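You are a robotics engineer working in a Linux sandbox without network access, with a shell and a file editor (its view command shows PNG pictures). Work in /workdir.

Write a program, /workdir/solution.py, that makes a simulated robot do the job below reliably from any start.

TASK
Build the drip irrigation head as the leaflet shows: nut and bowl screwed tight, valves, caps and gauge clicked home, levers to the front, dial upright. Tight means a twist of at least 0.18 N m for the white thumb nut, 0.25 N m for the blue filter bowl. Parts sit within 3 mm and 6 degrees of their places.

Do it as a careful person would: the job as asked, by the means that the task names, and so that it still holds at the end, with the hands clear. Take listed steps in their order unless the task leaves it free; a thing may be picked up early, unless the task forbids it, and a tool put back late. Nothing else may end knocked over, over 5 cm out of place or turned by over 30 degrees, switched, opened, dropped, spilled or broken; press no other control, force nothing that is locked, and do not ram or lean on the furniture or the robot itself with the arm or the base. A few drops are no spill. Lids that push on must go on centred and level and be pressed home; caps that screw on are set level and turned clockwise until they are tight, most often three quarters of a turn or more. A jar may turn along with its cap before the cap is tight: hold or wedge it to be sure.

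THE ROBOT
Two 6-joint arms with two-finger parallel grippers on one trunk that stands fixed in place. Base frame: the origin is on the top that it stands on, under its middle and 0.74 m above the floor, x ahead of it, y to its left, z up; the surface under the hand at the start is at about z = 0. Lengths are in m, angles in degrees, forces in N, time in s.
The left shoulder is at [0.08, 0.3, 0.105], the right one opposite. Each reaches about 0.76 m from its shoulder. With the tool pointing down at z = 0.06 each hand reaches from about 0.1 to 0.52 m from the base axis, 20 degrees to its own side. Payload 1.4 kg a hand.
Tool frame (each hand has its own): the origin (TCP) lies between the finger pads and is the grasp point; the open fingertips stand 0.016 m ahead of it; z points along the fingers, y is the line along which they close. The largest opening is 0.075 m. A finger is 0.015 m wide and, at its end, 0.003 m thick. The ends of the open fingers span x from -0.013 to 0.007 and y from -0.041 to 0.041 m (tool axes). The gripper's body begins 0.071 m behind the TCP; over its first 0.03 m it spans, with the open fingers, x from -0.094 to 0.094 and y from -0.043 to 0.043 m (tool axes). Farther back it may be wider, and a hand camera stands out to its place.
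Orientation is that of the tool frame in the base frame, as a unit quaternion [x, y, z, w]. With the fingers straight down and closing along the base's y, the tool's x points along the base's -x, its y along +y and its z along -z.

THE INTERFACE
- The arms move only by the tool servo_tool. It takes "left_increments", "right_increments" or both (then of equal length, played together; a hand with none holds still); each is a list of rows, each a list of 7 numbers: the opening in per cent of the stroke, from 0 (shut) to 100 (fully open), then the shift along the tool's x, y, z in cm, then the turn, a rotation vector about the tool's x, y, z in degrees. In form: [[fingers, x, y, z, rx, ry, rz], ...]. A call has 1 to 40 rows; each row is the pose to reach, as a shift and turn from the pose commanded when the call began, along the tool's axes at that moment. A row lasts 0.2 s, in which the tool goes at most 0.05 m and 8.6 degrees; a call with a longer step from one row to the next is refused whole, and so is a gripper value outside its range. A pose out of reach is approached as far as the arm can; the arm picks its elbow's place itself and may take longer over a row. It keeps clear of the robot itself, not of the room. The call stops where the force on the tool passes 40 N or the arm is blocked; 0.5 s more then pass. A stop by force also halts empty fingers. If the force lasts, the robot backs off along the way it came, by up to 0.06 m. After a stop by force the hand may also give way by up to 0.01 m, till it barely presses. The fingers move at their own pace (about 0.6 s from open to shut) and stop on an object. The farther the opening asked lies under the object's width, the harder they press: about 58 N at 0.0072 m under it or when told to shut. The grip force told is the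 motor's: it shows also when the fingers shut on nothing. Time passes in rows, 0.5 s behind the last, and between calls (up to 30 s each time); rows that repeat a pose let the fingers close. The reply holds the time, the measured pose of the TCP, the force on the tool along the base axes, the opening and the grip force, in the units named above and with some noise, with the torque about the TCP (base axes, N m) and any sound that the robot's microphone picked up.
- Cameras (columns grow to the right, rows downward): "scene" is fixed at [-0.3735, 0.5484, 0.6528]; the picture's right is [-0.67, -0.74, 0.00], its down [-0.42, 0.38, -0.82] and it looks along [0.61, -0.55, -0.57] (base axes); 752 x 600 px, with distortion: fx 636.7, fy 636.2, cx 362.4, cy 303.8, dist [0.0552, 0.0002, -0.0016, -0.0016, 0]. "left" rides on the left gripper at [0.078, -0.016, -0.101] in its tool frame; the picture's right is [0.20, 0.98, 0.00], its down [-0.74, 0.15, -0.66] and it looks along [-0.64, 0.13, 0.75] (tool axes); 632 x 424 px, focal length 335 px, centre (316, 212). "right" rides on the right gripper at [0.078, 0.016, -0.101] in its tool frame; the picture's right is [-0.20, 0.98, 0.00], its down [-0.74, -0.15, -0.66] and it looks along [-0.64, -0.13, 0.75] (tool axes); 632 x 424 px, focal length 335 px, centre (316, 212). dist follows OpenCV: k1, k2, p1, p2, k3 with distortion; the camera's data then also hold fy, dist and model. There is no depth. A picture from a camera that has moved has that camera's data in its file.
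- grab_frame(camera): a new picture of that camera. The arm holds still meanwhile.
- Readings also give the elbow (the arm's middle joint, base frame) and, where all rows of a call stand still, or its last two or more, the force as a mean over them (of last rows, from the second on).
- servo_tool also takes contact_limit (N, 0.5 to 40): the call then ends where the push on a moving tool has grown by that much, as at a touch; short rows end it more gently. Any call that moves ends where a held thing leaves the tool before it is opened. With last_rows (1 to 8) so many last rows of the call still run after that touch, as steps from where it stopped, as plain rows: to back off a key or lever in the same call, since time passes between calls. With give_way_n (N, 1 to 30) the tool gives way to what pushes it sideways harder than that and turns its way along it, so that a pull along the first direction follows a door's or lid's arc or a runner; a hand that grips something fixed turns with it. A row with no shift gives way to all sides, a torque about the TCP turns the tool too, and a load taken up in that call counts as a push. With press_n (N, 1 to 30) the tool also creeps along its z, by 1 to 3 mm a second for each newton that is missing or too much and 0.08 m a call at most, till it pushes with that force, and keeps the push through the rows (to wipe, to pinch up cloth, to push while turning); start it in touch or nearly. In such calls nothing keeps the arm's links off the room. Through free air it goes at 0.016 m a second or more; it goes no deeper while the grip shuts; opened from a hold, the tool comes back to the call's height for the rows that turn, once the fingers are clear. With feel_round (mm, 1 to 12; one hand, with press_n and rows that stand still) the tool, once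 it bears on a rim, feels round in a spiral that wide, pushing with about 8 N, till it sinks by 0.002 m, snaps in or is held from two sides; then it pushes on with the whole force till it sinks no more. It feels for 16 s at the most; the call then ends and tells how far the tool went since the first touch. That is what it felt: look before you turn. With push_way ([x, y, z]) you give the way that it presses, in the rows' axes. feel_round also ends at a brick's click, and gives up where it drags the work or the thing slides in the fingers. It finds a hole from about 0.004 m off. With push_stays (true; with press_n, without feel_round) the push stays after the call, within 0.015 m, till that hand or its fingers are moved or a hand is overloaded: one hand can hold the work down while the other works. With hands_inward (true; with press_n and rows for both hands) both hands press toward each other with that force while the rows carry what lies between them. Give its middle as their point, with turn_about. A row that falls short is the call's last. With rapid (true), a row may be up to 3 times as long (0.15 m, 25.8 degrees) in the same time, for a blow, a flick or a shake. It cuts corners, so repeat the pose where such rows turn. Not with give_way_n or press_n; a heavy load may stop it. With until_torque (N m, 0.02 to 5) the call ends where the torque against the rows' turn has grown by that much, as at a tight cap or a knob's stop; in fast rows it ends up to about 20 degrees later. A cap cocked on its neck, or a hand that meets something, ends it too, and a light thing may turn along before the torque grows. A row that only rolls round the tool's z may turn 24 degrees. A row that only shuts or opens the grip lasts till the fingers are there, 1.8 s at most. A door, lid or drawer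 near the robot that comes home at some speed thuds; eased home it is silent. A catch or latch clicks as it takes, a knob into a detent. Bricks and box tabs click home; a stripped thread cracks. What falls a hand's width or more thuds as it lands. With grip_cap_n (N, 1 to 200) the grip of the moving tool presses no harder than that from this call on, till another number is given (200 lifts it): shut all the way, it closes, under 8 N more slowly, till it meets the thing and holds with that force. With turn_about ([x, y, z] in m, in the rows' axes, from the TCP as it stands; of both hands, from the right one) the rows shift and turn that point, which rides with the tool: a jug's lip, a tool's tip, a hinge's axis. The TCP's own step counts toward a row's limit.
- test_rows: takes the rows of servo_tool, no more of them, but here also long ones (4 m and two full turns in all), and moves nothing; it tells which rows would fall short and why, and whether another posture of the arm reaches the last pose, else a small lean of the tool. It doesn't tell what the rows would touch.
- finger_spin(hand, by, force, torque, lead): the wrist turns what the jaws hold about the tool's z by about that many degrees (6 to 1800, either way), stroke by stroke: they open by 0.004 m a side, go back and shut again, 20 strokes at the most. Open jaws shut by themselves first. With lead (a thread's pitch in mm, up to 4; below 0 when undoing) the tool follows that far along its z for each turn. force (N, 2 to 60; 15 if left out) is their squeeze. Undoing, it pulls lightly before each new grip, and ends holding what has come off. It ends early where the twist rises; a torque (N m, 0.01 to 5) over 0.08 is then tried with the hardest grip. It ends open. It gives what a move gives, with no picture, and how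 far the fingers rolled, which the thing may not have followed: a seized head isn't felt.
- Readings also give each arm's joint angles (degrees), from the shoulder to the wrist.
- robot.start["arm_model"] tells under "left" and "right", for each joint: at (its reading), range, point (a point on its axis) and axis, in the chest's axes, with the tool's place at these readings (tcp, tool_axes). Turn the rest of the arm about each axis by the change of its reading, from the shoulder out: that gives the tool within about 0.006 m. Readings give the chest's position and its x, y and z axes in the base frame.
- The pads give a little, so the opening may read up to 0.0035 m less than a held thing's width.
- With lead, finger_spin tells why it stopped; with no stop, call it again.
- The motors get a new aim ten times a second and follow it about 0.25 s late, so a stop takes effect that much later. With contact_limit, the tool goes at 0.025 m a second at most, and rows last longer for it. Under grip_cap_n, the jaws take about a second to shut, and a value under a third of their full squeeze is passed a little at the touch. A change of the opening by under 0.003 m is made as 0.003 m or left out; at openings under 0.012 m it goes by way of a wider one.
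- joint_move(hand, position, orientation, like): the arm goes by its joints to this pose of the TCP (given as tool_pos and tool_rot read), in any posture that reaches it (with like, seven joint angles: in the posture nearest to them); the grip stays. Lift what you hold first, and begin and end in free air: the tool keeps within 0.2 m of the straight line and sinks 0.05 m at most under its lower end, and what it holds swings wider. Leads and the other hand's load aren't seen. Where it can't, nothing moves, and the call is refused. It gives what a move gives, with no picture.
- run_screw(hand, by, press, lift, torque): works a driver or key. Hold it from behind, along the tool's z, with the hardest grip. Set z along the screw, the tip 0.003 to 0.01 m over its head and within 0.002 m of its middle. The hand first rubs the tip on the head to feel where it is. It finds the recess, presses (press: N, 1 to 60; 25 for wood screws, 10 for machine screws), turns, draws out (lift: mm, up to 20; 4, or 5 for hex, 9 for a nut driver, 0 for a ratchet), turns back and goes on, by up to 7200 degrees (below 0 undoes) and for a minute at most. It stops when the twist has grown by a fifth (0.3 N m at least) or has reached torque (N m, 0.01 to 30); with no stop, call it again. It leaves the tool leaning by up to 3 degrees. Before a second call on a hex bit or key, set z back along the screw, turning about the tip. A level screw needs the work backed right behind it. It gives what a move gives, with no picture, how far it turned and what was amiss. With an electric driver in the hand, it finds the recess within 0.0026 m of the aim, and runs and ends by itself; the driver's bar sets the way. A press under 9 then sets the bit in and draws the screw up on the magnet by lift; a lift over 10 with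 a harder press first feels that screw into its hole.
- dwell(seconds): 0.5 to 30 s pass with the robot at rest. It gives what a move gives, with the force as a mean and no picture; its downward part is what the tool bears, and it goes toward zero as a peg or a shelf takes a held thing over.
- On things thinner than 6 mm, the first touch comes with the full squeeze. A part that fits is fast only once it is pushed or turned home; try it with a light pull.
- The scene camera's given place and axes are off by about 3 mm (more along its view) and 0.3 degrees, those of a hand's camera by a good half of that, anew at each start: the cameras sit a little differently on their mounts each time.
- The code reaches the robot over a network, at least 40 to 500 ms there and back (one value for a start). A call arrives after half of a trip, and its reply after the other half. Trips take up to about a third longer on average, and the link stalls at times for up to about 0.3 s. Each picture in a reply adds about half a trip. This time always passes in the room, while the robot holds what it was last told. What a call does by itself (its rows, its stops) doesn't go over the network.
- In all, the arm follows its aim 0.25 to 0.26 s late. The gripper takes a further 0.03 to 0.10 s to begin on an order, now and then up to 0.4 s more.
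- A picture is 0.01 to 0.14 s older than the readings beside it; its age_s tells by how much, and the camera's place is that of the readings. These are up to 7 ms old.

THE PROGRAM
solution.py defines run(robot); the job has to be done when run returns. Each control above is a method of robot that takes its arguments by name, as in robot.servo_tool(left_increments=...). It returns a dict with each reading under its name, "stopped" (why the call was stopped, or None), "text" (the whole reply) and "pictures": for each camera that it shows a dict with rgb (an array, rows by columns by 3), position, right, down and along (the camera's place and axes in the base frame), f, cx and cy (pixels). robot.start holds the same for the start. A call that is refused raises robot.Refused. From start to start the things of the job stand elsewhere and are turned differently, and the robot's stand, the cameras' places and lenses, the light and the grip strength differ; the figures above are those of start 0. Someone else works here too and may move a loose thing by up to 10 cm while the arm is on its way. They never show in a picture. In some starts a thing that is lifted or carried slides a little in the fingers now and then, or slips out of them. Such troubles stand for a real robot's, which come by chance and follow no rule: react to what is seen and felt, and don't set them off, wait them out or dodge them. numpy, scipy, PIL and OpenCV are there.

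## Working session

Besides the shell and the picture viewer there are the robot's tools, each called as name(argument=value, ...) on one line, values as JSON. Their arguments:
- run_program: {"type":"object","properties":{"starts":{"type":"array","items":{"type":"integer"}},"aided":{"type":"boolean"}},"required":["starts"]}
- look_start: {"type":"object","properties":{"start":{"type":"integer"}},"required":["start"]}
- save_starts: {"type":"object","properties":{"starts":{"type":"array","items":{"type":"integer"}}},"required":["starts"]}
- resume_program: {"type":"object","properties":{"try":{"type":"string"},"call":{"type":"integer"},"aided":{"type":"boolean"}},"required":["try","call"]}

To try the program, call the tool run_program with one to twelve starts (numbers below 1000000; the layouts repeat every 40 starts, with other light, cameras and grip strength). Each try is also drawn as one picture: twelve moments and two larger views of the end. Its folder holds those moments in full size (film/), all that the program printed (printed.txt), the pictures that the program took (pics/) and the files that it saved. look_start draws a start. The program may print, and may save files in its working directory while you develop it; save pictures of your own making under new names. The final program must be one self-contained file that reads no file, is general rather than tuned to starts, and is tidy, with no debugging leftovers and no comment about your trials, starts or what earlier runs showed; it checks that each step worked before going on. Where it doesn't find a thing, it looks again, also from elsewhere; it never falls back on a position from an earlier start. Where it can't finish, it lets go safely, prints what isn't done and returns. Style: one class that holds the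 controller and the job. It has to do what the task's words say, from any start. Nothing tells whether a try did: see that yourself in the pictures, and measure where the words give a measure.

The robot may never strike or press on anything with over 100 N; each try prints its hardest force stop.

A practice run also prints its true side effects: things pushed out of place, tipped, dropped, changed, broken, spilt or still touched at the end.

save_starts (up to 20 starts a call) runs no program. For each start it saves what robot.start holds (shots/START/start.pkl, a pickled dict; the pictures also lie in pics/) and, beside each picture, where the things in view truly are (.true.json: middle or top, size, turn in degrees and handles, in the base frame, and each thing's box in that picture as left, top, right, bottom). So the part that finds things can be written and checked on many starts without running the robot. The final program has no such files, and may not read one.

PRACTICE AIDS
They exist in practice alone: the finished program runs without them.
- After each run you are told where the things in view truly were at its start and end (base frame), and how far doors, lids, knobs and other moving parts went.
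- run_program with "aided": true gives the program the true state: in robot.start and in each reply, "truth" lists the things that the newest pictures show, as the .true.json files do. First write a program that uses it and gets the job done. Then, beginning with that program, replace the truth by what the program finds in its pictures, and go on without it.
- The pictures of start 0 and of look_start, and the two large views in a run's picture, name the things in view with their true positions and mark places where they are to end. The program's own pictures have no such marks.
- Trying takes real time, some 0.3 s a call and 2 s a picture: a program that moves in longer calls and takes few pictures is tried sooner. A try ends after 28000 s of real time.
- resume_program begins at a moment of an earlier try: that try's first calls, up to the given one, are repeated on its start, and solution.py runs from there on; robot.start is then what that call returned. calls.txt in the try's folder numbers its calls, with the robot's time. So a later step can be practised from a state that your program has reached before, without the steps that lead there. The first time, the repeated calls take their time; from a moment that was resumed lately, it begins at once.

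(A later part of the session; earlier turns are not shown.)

```bash
cd /workdir && cat runs/018_start13/dbg.txt | grep -v -E "look|errors|refit|lifted|released|load" | cut -c1-250 | sed 's/), (.*)\]/) ..]/'; echo; cat runs/018_start9/dbg.txt | grep -v -E "look|errors|lifted|released" | cut -c1-210; python3 - <<'E'
import cv2,glob,numpy as np
f=sorted(glob.glob('runs/018_start0/pics/0*_left.png'))[-3:]
cv2.imwrite('v/a.png',np.hstack([cv2.resize(cv2.imread(x)[60:380,170:500],None,fx=1.6,fy=1.6,interpolation=cv2.INTER_CUBIC) for x in f]))
E
```

```text
PLAN pack cost 4.0 left az 0.0 tilt 20.0
  at grasp ['3.6', '0.7'] [-2.78 -0.64 -0.12  0.01  0.54  0.04]
  gap 0.0408 16.0 
  hover ['2.4', '0.6', '1.3', '1.6', '0.2'] [-0.17  0.13 76.7   0.08 -1.7  -0.32]
  down -0.016 [-0.02 -0.12 52.82 -0.01 -0.15 -0.32] [ 0.1 -0.4  2.7] [([0.22, 0.314, 0.133], -45.0, 1, [0.126, 0.14])] 
  down -0.06900000000000002 [ 0.33  0.13  0.98  0.05 -0.36 -0.26] [0.5 0.9 1.5] [([0.22, 0.315, 0.081], -45.0, 0, [0.074, 0.088])] 
PLAN pack cost 3.5 left az 270.0 tilt 10.0
  at grasp ['1.9', '1.5', '1.2', '0.8'] [-0.65  2.01  1.55  0.59  0.61 -0.64]
  gap 0.0408 16.2 
  hover ['2.3', '1.0', '0.6', '0.5', '1.4', '0.5', '0.3'] [ 0.18  0.25 57.56  0.1  -0.37  0.07]
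  down -0.016 [-0.15  1.16 39.52 -0.02  0.02  0.  ] [2.9 0.2 2.6] [([0.219, 0.315, 0.135], 30.0, 3, [0.127, 0.143]) ..] 
  down -0.05500000000000002 [ 1.28 -0.35  1.24  0.   -0.42 -0.19] [1.4 1.8 2.3] [([0.22, 0.314, 0.096], 30.0, 2, [0.089, 0.104]) ..] 
PLAN pack cost 3.5 left az 255.0 tilt 20.0
  at grasp ['2.4', '0.8'] [-1.19  0.26 -0.08 -0.15  0.17  0.01]
  gap 0.0398 16.2 
  hover ['1.2', '0.6', '0.4', '1.8', '1.0', '1.2', '0.8', '0.8'] [-0.76 -0.28 47.39 -0.14 -1.6  -0.45]
  down -0.016 [-1.05 -0.11 25.48 -0.23 -0.08 -0.38] [-0.9  1.   1.9] [([0.218, 0.315, 0.134], 44.0, 2, [0.126, 0.142]) ..] 
  down -0.04100000000000002 [ 0.93 -0.55  0.66 -0.08 -0.42 -0.32] [1.1 1.1 2.7] [([0.22, 0.315, 0.109], 44.0, 1, [0.101, 0.116]) ..] 
PLAN pack cost 3.6 left az 195.0 tilt 20.0
  at grasp ['4.0', '2.6', '2.8', '1.6', '0.3'] [-1.93 -3.03 -0.51 -0.66  0.59 -0.15]
  gap 0.0398 16.4 
  hover ['5.6', '1.4', '1.2', '0.3', '1.0', '0.5', '0.4'] [ 0.31 -0.22 33.52 -0.09 -1.49 -0.3 ]
  down -0.016 [-1.26 -0.62 11.36 -0.19 -0.58 -0.36] [ 0.5 -0.2  1.4] [([0.219, 0.315, 0.107], 44.0, 0, [0.1, 0.114]), ([0.22, 0.314, 0.093], 30.0, 0, [0.086, 0.1]), ([0.22, 0.315, 0.079], -45.0, 0, [0.072, 0.086]), ([0.217, 0.314, 0.133], 89.0, 1, [0
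  down -0.027000000000000024 [ 1.17  0.03 -0.57 -0.04 -0.3  -0.34] [-0.7  1.   4.6] [([0.22, 0.315, 0.107], 44.0, 1, [0.1, 0.114]), ([0.22, 0.315, 0.093], 30.0, 1, [0.086, 0.1]), ([0.22, 0.315, 0.079], -45.0, 0, [0.072, 0.086]), ([0.22, 0.315, 0.121]
PLAN nut cost 5.6 left az 45.0 tilt 0.0
  at grasp ['0.6'] [-1.02 -1.54 -0.02 -0.22 -0.24 -0.01]
  gap 0.0343 26.0 
  hover ['1.1', '0.9', '0.6', '0.4', '1.6', '0.9', '0.9', '0.2'] [ 0.05  0.22 16.95  0.74 -0.93 -0.35]
  down -0.003 [-0.67 -0.12 12.04  0.12 -0.33 -0.16] [-0.4 -1.   1.4] [([0.219, 0.316, 0.146], -60.0, 1, [0.138, 0.154])] 
  down -0.008 [ 0.14 -0.57  8.79 -0.14 -0.28 -0.12] [ 1.4 -0.2  6.9] [([0.22, 0.315, 0.143], -60.0, 0, [0.135, 0.15])] 
  down -0.013 [ 0.05 -0.13  8.36  0.18 -1.04  0.07] [ 3.9  0.7 10.4] [([0.22, 0.315, 0.143], -60.0, 0, [0.135, 0.15])] 
[ 0.7  -0.29  9.    1.09 -0.28  0.18]
SPIN 249.5 [ 0.56 -6.37 -1.5   0.77  0.7  17.53] [ 22.69 -24.76 119.74  82.41   3.47 -68.3 ] 0.0526 [([0.22, 0.315, 0.141], 139.0, 0, [0.134, 0.149])] fingers rolled: 720.0 | strokes: 6
SPIN 297.3 [   0.11    7.92    1.78    4.13   -3.61 -149.36] [ -5.1  -25.3  119.02  82.21   2.51  71.3 ] 0.0605 [([0.22, 0.315, 0.141], 139.0, 0, [0.134, 0.149])] fingers rolled: 720.0 | strokes: 5
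SPIN 365.3 [   3.05    1.61  -17.68    3.71   -3.88 -169.89] [ -8.42 -28.29 125.16  79.4    2.79  88.52] 0.0749 [([0.22, 0.315, 0.141], 139.0, 0, [0.134, 0.149])] fingers rolled: 370.0 | strokes: 3
TRUTH [([0.22, 0.315, 0.141], 139.0, 0, [0.134, 0.149])]

PLAN bowl cost 3.0 left az 300.0 tilt 29.999999999999996
  refit score 0.53 n 304 [-5.97  2.12  0.36 -0.03  0.11  0.  ]
  at grasp ['4.9', '1.9', '2.2', '0.7'] [-2.7   1.2  -2.19  0.45  0.37 -0.05]
  gap 0.0554 55.8 
  load bowl score 0.46 n 381 surprise 1.8 [-1.06 -1.34  2.65 -0.09 -0.94  0.22]
  load bowl score 0.47 n 380 surprise 0.8 [-0.77  0.56  0.91 -0.1  -0.01  0.13]
  hover ['3.0', '0.3', '2.5', '1.2', '0.8', '0.5', '0.4'] [ 0.32 -0.23 83.47  1.18  0.62 -0.12]
  down -0.03 [-3.44  0.8  45.24  1.08  1.23 -0.43] [ 3.2 -3.8  1.8] [([0.27, -0.038, 0.162], -91.0, 2, [0.105, 0.219])] 
  down -0.06 [-3.14  2.66 14.53  1.15  1.03 -0.3 ] [ 3.1 -4.8  1.8] [([0.27, -0.037, 0.131], -91.0, 2, [0.074, 0.188])] 
  load bowl score 0.46 n 377 surprise 0.6 [ 0.65 -0.65 -0.7   0.1   0.03 -0.16]
  down -0.075 [-2.63  1.93  6.84  0.62  1.08 -0.26] [ 2.9 -3.1  0.1] [([0.272, -0.037, 0.123], -91.0, 2, [0.065, 0.18])] 
  down -0.08 [-2.91  1.63  5.55  0.31  0.86 -0.25] [ 3.3 -3.   1.4] [([0.272, -0.037, 0.121], -91.0, 3, [0.064, 0.179])] 
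  down -0.086 [-3.88  4.65  4.35  0.34  0.26 -0.2 ] [ 1.2 -3.3  3.2] [([0.27, -0.035, 0.121], -91.0, 0, [0.065, 0.176])] 
TRUTH [([0.27, -0.035, 0.121], -91.0, 0, [0.065, 0.176])]
  turn 0 20 got 18.9 z 137.0 Tz 0.01 lagT -0.00 [0.4 0.8 0. ] gap 0.0 [([0.27, -0.035, 0.12], -163.0, 0, [0.064, 0.175])] stopped in row 13 (left hand): the held thing left the tool; the commanded pose is now t
TRUTH [([0.27, -0.035, 0.12], -163.0, 0, [0.064, 0.175])]
PLAN cap cost 5.1 left az 90.0 tilt 20.0
  refit score 0.58 n 64 [-0.54  0.12  0.28 -0.05 -0.03  0.  ]
  at grasp ['2.6', '3.1', '0.5'] [-1.59  3.43 -2.54  0.62  0.75  0.18]
  gap 0.0221 55.8 
  load cap score 0.56 n 35 surprise 1.5 [-1.01 -0.16 -1.14 -0.35 -4.56  0.39]
  load cap score 0.75 n 31 surprise 0.5 [-0.04  0.35 -0.53 -0.15 -0.31  0.14]
  hover ['5.4', '1.3', '0.4', '1.6', '0.9', '0.4'] [ 0.22  0.3  11.73 -0.35 -0.18  0.06]
  down -0.004 [ 0.19 -0.96 10.47 -0.6  -0.46 -0.08] [ 3.9 -4.   5.9] [([0.27, -0.036, 0.182], 120.0, 3, [0.172, 0.192])] 
  down -0.01 [ 0.57  0.52  2.75 -0.57 -0.47 -0.14] [ 0.1 -1.6  1.1] [([0.27, -0.035, 0.175], 120.0, 3, [0.165, 0.184])] 
  load cap score 0.74 n 28 surprise 0.3 [-0.09  0.16 -0.42  0.14  0.02 -0.16]
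  push 5 [ 0.37  0.29  2.07 -0.49 -0.23 -0.07] [ 0.2 -1.5  3.6] [([0.27, -0.035, 0.174], 120.0, 3, [0.164, 0.184])]  {}
  push 10 [ 0.6   0.38  1.3  -0.41 -0.22 -0.19] [-0.2 -0.3  9.6] [([0.27, -0.035, 0.174], 120.0, 3, [0.164, 0.183])]  {}
  push 15 [ 0.78  0.59  0.26 -0.27 -0.24 -0.24] [ 0.8 -2.4 15.5] [([0.27, -0.035, 0.173], 120.0, 3, [0.163, 0.183])]  {}
  push 20 [ 0.48  0.99 -0.75 -0.1  -0.14 -0.27] [ 0.5 -0.8 17.5] [([0.27, -0.035, 0.173], 120.0, 0, [0.163, 0.182])] heard: snap {'heard': 'snap'}
TRUTH [([0.27, -0.035, 0.173], 120.0, 0, [0.164, 0.182])]
```

View /workdir/v/a.png

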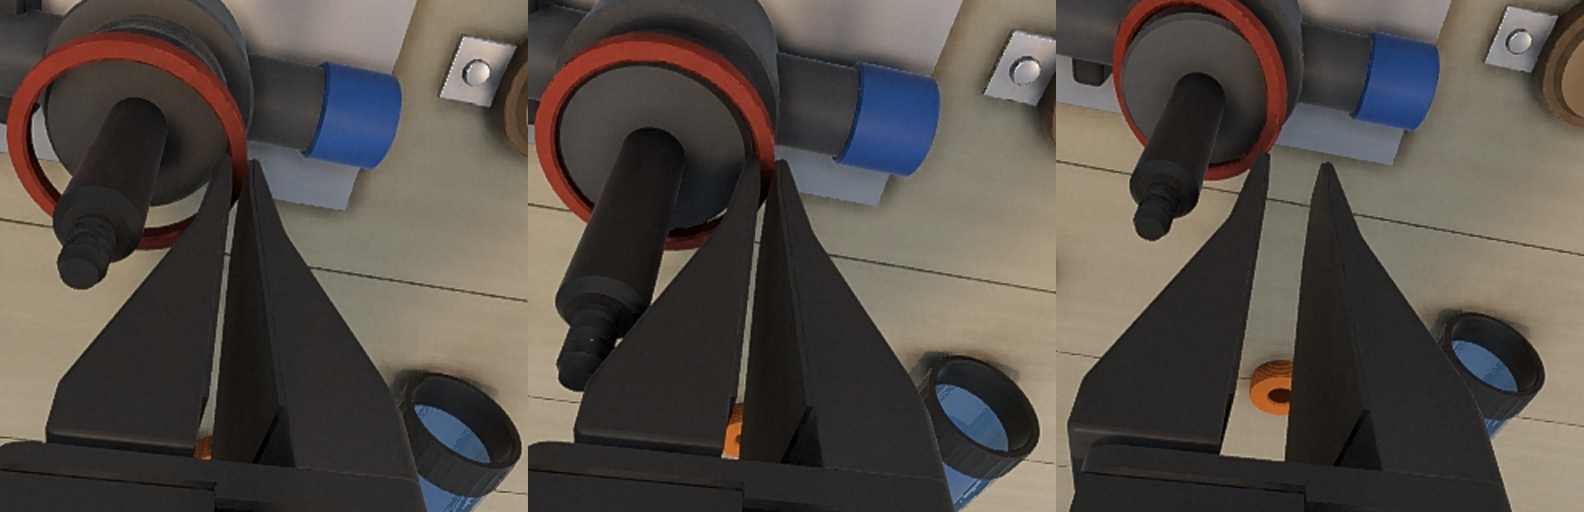

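```bash
cd /workdir && ls -la . src dev && wc -l src/* dev/*.py
```

```text
.:
total 128
drwxr-xr-x  9 agent agent  4096 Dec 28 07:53 .
drwxr-xr-x 22 root  root   4096 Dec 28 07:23 ..
drwxr-xr-x  2 agent agent  4096 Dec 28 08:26 dev
-rw-r--r--  1 agent agent  1954 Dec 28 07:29 kin.py
-rw-r--r--  1 agent agent   771 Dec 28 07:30 mont.py
drwxr-xr-x  2 agent agent  4096 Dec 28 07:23 pics
drwxr-xr-x 34 agent agent  4096 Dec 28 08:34 runs
drwxr-xr-x 42 agent agent  4096 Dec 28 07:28 shots
-rw-r--r--  1 agent agent 77419 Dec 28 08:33 solution.py
drwxr-xr-x  2 agent agent  4096 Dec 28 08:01 src
drwxr-xr-x  3 agent agent  4096 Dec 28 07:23 start0
-rw-r--r--  1 agent agent   764 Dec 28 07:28 tab.py
drwxr-xr-x  2 agent agent  4096 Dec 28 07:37 v

dev:
total 628
drwxr-xr-x 2 agent agent   4096 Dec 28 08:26 .
drwxr-xr-x 9 agent agent   4096 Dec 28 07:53 ..
-rw-r--r-- 1 agent agent   2342 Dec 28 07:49 D1.pkl
-rw-r--r-- 1 agent agent    743 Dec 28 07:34 an1.py
-rw-r--r-- 1 agent agent   2481 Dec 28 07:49 an2.py
-rw-r--r-- 1 agent agent   3331 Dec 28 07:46 ba.py
-rw-r--r-- 1 agent agent   2024 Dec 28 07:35 base0.py
-rw-r--r-- 1 agent agent    873 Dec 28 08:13 build.py
-rw-r--r-- 1 agent agent   1099 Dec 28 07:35 e2.py
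-rw-r--r-- 1 agent agent   1229 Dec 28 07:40 e3.py
-rw-r--r-- 1 agent agent   1500 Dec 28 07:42 e4.py
-rw-r--r-- 1 agent agent   1297 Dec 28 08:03 e5.py
-rw-r--r-- 1 agent agent   1333 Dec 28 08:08 e6.py
-rw-r--r-- 1 agent agent   2976 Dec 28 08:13 e7.py
-rw-r--r-- 1 agent agent   1873 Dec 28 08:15 e8.py
-rw-r--r-- 1 agent agent   7799 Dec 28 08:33 e9.py
-rw-r--r-- 1 agent agent   5149 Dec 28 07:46 geo.py
-rw-r--r-- 1 agent agent 527521 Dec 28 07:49 items1.pkl
-rw-r--r-- 1 agent agent   1208 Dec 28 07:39 lib.py
-rw-r--r-- 1 agent agent    972 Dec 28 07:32 logger.py
-rw-r--r-- 1 agent agent    100 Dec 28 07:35 mk0.sh
-rw-r--r-- 1 agent agent   1091 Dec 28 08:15 show.py
-rw-r--r-- 1 agent agent    743 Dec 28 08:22 t.py
-rw-r--r-- 1 agent agent   1041 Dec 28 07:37 util.py
-rw-r--r-- 1 agent agent   5203 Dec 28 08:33 x_common.py
-rw-r--r-- 1 agent agent   2586 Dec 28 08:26 x_starts.py

src:
total 80
drwxr-xr-x 2 agent agent  4096 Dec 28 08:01 .
drwxr-xr-x 9 agent agent  4096 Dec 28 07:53 ..
-rw-r--r-- 1 agent agent  2974 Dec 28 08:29 00_head.py
-rw-r--r-- 1 agent agent  8243 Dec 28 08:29 10_models.py
-rw-r--r-- 1 agent agent 14861 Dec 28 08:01 20_vision.py
-rw-r--r-- 1 agent agent  3575 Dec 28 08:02 25_find.py
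-rw-r--r-- 1 agent agent  8633 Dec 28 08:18 30_arm.py
-rw-r--r-- 1 agent agent 22273 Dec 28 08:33 40_job.py
   102 src/00_head.py
   149 src/10_models.py
   278 src/20_vision.py
    66 src/25_find.py
   155 src/30_arm.py
   395 src/40_job.py
    14 dev/an1.py
    40 dev/an2.py
    56 dev/ba.py
    40 dev/base0.py
    20 dev/build.py
    24 dev/e2.py
    23 dev/e3.py
    28 dev/e4.py
    21 dev/e5.py
    22 dev/e6.py
    30 dev/e7.py
    26 dev/e8.py
   104 dev/e9.py
    75 dev/geo.py
    27 dev/lib.py
    24 dev/logger.py
    13 dev/show.py
    14 dev/t.py
    20 dev/util.py
    77 dev/x_common.py
     3 dev/x_starts.py
  1846 total
```

```bash
cd /workdir && cat src/00_head.py src/10_models.py
```

```text
"""Builds the drip irrigation head of the leaflet with a two-armed robot."""
from types import SimpleNamespace

import cv2
import numpy as np
from scipy.spatial import ConvexHull
from scipy.spatial.transform import Rotation

MM = 0.001
DEG = np.pi / 180
X, Y, Z = np.eye(3)


# ---------------------------------------------------------------- poses

def turn(vector):
    """Rotation matrix of a rotation vector."""
    return cv2.Rodrigues(np.asarray(vector, float))[0]


def about(axis, angle):
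    """Rotation matrices about the axis of that number."""
    result = np.zeros(np.shape(angle) + (3, 3))
    i, j = (axis + 1) % 3, (axis + 2) % 3
    result[..., axis, axis] = 1
    result[..., i, i] = result[..., j, j] = np.cos(angle)
    result[..., j, i] = np.sin(angle)
    result[..., i, j] = -result[..., j, i]
    return result


def turn_vector(matrix):
    return Rotation.from_matrix(matrix.reshape(-1, 3, 3)).as_rotvec().reshape(matrix.shape[:-1])


def pose(position=(0, 0, 0), axes=np.eye(3)):
    result = np.zeros(np.broadcast_shapes(np.shape(position)[:-1], np.shape(axes)[:-2]) + (4, 4))
    result[..., :3, :3], result[..., :3, 3], result[..., 3, 3] = axes, position, 1
    return result


def inverse(p):
    back = np.swapaxes(p[..., :3, :3], -1, -2)
    return pose(-(back @ p[..., :3, 3:])[..., 0], back)


def apply(p, points):
    if p.ndim == 2:
        return np.asarray(points) @ p[:3, :3].T + p[:3, 3]
    return np.asarray(points) @ np.swapaxes(p[..., :3, :3], -1, -2) + p[..., None, :3, 3]


def shifted(p, shift):
    return pose(p[..., :3, 3] + shift, p[..., :3, :3])


def nudged(p, twist):
    """The pose shifted by twist[:3] and turned about its origin by twist[3:] (base axes)."""
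    return pose(p[:3, 3] + twist[:3], turn(twist[3:]) @ p[:3, :3])


def twist_between(start, end):
    turned = turn_vector(end[..., :3, :3] @ np.swapaxes(start[..., :3, :3], -1, -2))
    return np.concatenate([end[..., :3, 3] - start[..., :3, 3], turned], -1)


def motion(pivot, twist):
    """The change of frame that a twist about the pivot makes."""
    return nudged(pose(pivot), twist) @ pose(-np.asarray(pivot))


def length(v):
    return np.linalg.norm(v, axis=-1)


def unit(v):
    v = np.asarray(v, float)
    return v / (length(v)[..., None] + 1e-12)


def angle_between(a, b):
    return np.arctan2(length(np.cross(a, b)), (np.asarray(a) * b).sum(-1))


def wrap(angle, period=2 * np.pi):
    return (angle + period / 2) % period - period / 2


def heading(angle):
    return about(2, angle)[..., 0]


def spread(*sigmas):
    return np.diag(np.square(np.concatenate([np.atleast_1d(s) for s in sigmas]).astype(float)))


def spread_at(covariance, frame, point):
    """A twist's covariance, given about a frame's origin in its axes, as it is about the point in base axes."""
    change = np.kron(np.eye(2), frame[:3, :3])
    change[:3, 3:] = np.cross(frame[:3, :3], point - frame[:3, 3], axis=0)
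    return change @ covariance @ change.T


# ---------------------------------------------------------------- shapes (in mm)

COLOURS = {"bench": (185, 172, 140), "orange": (225, 128, 48), "rubber": (165, 62, 45), "wood": (180, 132, 80),
           "grey": (82, 82, 85), "black": (45, 44, 44), "white": (215, 210, 200), "steel": (150, 150, 155),
           "red": (185, 50, 45), "blue": (48, 88, 175), "yellow": (205, 165, 45), "green": (42, 122, 55),
           "bowl": (75, 120, 175), "brass": (170, 135, 60)}
SOLID = np.dtype([("centre", float, 3), ("axes", float, (3, 3)), ("half", float, 3), ("round", bool),
                  ("bore", float), ("colour", float, 3), ("shiny", bool), ("traced", bool)])


def rod(span, radius, colour, at=(0, 0), bore=0.0, axis=2, traced=True):
    """A cylinder along an axis; at holds its place along the two axes that follow."""
    axes = np.roll(np.eye(3), (axis + 1) % 3, 0)
    centre = axes @ [at[0], at[1], np.mean(span)] * MM
    half = np.array([radius, radius, (span[1] - span[0]) / 2]) * MM
    return np.array([(centre, axes, half, True, bore * MM, COLOURS[colour], colour == "steel", traced)], SOLID)


def block(xs, ys, zs, colour, traced=True):
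    spans = np.array([xs, ys, zs], float) * MM
    half = np.abs(spans[:, 1] - spans[:, 0]) / 2
    return np.array([(spans.mean(1), np.eye(3), half, False, 0, COLOURS[colour], colour == "steel", traced)], SOLID)


def joined(*shapes):
    return np.concatenate(shapes) if shapes else np.zeros(0, SOLID)


def placed(shape, p):
    result = shape.copy()
    result["centre"] = apply(p, shape["centre"])
    result["axes"] = p[:3, :3] @ shape["axes"]
    return result



def beam(start, end, radius, colour="black"):
    """A cylinder between two points that are given in metres."""
    way = unit(end - start)
    across = unit(np.cross(way, [0.6, 0.48, 0.64]))
    shape = rod((0, length(end - start) / MM), radius, colour, traced=False)
    return placed(shape, pose(start, np.c_[across, np.cross(way, across), way]))


def distance_to(solids, points, limit=0.09):
    """Distance from each point to the nearest solid, told exactly up to the limit."""
    result = np.full(len(points), limit)
    if not len(points):
        return result
    extent = np.einsum("nij,nj->ni", np.abs(solids["axes"]), solids["half"]) + limit
    low, high = solids["centre"] - extent, solids["centre"] + extent
    x, y, z = np.ascontiguousarray(points.T)
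    for k in np.nonzero(((low < points.max(0)) & (high > points.min(0))).all(1))[0]:
        near = np.nonzero((z < high[k, 2]) & (x > low[k, 0]) & (x < high[k, 0]) & (y > low[k, 1]) & (y < high[k, 1]))[0]
        local = np.abs((points[near] - solids["centre"][k]) @ solids["axes"][k])
        if solids["round"][k]:
            local[:, 0], local[:, 1] = np.hypot(local[:, 0], local[:, 1]), 0
        beyond = local - solids["half"][k]
        result[near] = np.minimum(result[near], length(np.maximum(beyond, 0)) + np.minimum(beyond.max(1), 0))
    return result


# The manifold's middle is the origin of the fixtures, and the middle of its foot that of a part.
FILTER_Y, GAUGE_Y = 135, 50
SOCKET_Y = {"red": -20, "blue": -72, "yellow": -124, "green": -176}
SHOULDER_Z, NECK_Z, SPINDLE_Z, SOCKET_Z = 49, 70, 140, 57
RACK_HOLES = np.array([[130, y, 8] for y in (-45, -125, -190, -255, -320)]) * MM
RING_STAND = np.array([-20, 290, 12]) * MM
FIXTURES = joined(
    block((-43.9, 43.9), (-219.3, 219.3), (0, 7.7), "steel"),
    rod((-196.9, 190.8), 13.7, "grey", (24.4, 0), axis=1),
    rod((190.8, 215.4), 16.2, "blue", (24.4, 0), axis=1),
    rod((-213.5, -196.9), 16, "grey", (24.4, 0), axis=1),
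    rod((7.7, SHOULDER_Z), 32, "grey", (0, FILTER_Y)),
    rod((SHOULDER_Z, NECK_Z), 24.3, "grey", (0, FILTER_Y)),
    rod((NECK_Z, 125), 7.7, "black", (0, FILTER_Y)),
    rod((125, SPINDLE_Z), 3.7, "black", (0, FILTER_Y)),
    rod((30, SOCKET_Z), 11.9, "grey", (0, GAUGE_Y), 6.5),
    *[rod((30, SOCKET_Z), 12.4, colour, (0, y), 6.5) for colour, y in SOCKET_Y.items()],
    *[block((13 * side, 22.8 * side), (y - 5.1, y + 5.1), (7.7, 29.2), "black")
      for side in (-1, 1) for y in (87.1, -46, -150)],
    block((114.1, 145.9), (-341.4, -20.1), (0, 21.7), "wood"),
    block((118.7, 141.3), (-20.1, 1.5), (0, 3.1), "steel"),
    block((118.7, 141.3), (-363, -341.4), (0, 3.1), "steel"),
    rod((0, 11.8), 27.2, "wood", (-20, 290)),
    rod((11.8, 16), 21.6, "wood", (-20, 290)),
    block((-31.3, -8.7), (242.5, 337.5), (0, 3.1), "steel"))


def part_kind(name, shape, width, grip, free, turns=0):
    """A kind of part: its width and height where it is gripped, and the span of height open to the
    fingertips. It looks the same in so many turns about its axis (0 for any)."""
    top = (shape["centre"][:, 2] + (np.abs(shape["axes"][:, 2]) * shape["half"]).sum(1)).max()
    return SimpleNamespace(name=name, shape=shape, width=width * MM, grip=grip * MM, free=np.array(free) * MM,
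                           turns=turns, height=top)


def valve_kind(colour):
    shape = joined(rod((0, 14.3), 6, "black"), rod((14.3, 39.9), 11.2, "black"), rod((39.9, 55.2), 11.3, colour),
                   rod((55.2, 68), 5.5, "black"), rod((-16.6, -5), 7.4, colour, (0, 26.2), axis=0),
                   block((-26.4, -16.6), (-2.1, 2.1), (16.5, 38.2), colour))
    return part_kind(colour + " valve", shape, 23, 47, (39, 90), turns=1)


RING = part_kind("ring", rod((0, 6), 29.4, "rubber", bore=24.8), 59, 4, (-3, 6))
PACK = part_kind("pack", rod((0, 14), 20.6, "orange", bore=8.5), 42, 8, (0, 14))
NUT = part_kind("nut", rod((0, 14.6), 17.9, "white", bore=3.9), 36, 8, (0, 15))
CAP = part_kind("cap", rod((0, 16.8), 11.3, "white"), 23, 9, (0, 18))
BOWL = part_kind("bowl", joined(rod((0, 20), 29.5, "black", bore=25), rod((20, 97), 27, "bowl", bore=25),
                                rod((97, 101), 27, "black"), rod((101, 111), 6, "black")), 54, 72, (0, 111))
GAUGE = part_kind("gauge", joined(rod((0, 13.5), 6, "brass"), rod((13.5, 27.8), 8.5, "brass"),
                                  rod((27.8, 43.5), 23.5, "black"), rod((43.5, 44), 22, "white")),
                  48, 35, (14, 44), turns=1)
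HEAD = part_kind("head", joined(rod((0, 13), 12.7, "black", bore=6.5), rod((13, 21.2), 12.7, "black"),
                                *[rod((21.2, 32), 2, "black", (x, y)) for x in (-5.5, 5.5) for y in (-5.5, 5.5)]),
                 26, 11, (0, 32), turns=4)
VALVES = {colour: valve_kind(colour) for colour in SOCKET_Y}

MAST = joined(rod((0, 50), 52, "steel", traced=False), rod((50, 100), 40, "black", traced=False),
              beam(np.array([0, 0, 0.07]), np.array([-0.3, 0, 0.75]), 30))
ARM_FOOT = joined(rod((0, 150), 46, "black", (8, 0), traced=False), block((-42, 42), (-104, 104), (0, 8), "black", False))
HAND = joined(block((-95, 10), (-70, 70), (-100, -55), "black", False), block((-45, 10), (-55, 55), (-55, 18), "black", False),
              rod((-170, -100), 42, "black", (-44, 0), traced=False), block((10, 102), (-38, 38), (-126, -84), "black", False))

LEAFLET_LEAN = pose(axes=about(1, 28 * DEG))
LEAFLET = joined(placed(block((-3, 12), (-213, 213), (0, 302), "white", False), LEAFLET_LEAN),
                 block((120, 195), (-213, 213), (0, 215), "white", False),
                 block((5, 195), (-213, 213), (0, 10), "white", False))
LEAFLET_PRINT = (" .+...++.........+...       ",
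                 " ...  ...... ..  ....       ",
                 ".     ..    ...    ++     ..",
                 "                            ",
                 "          +                 ",
                 " ##++.    +                 ",
                 "   ..+. .+#..  .+..    +.   ",
                 "      ....++++   .. .  .. . ",
                 ".    .++  .+.... ....     # ",
                 " ..                         ",
                 " ..      .     + .+.  . ... ",
                 " +.      ...  .#+... +#++.. ",
                 " ..+++. .#+..    ..+   ..+. ",
                 "     ..  ...+.......        ",
                 "    #         .. .          ",
                 "   .#  .      ............. ",
                 "   ##++++++   +####+####### ",
                 "  .########   +############ ",
                 "     ..+###+  ............  ",
                 "... ........................")
```

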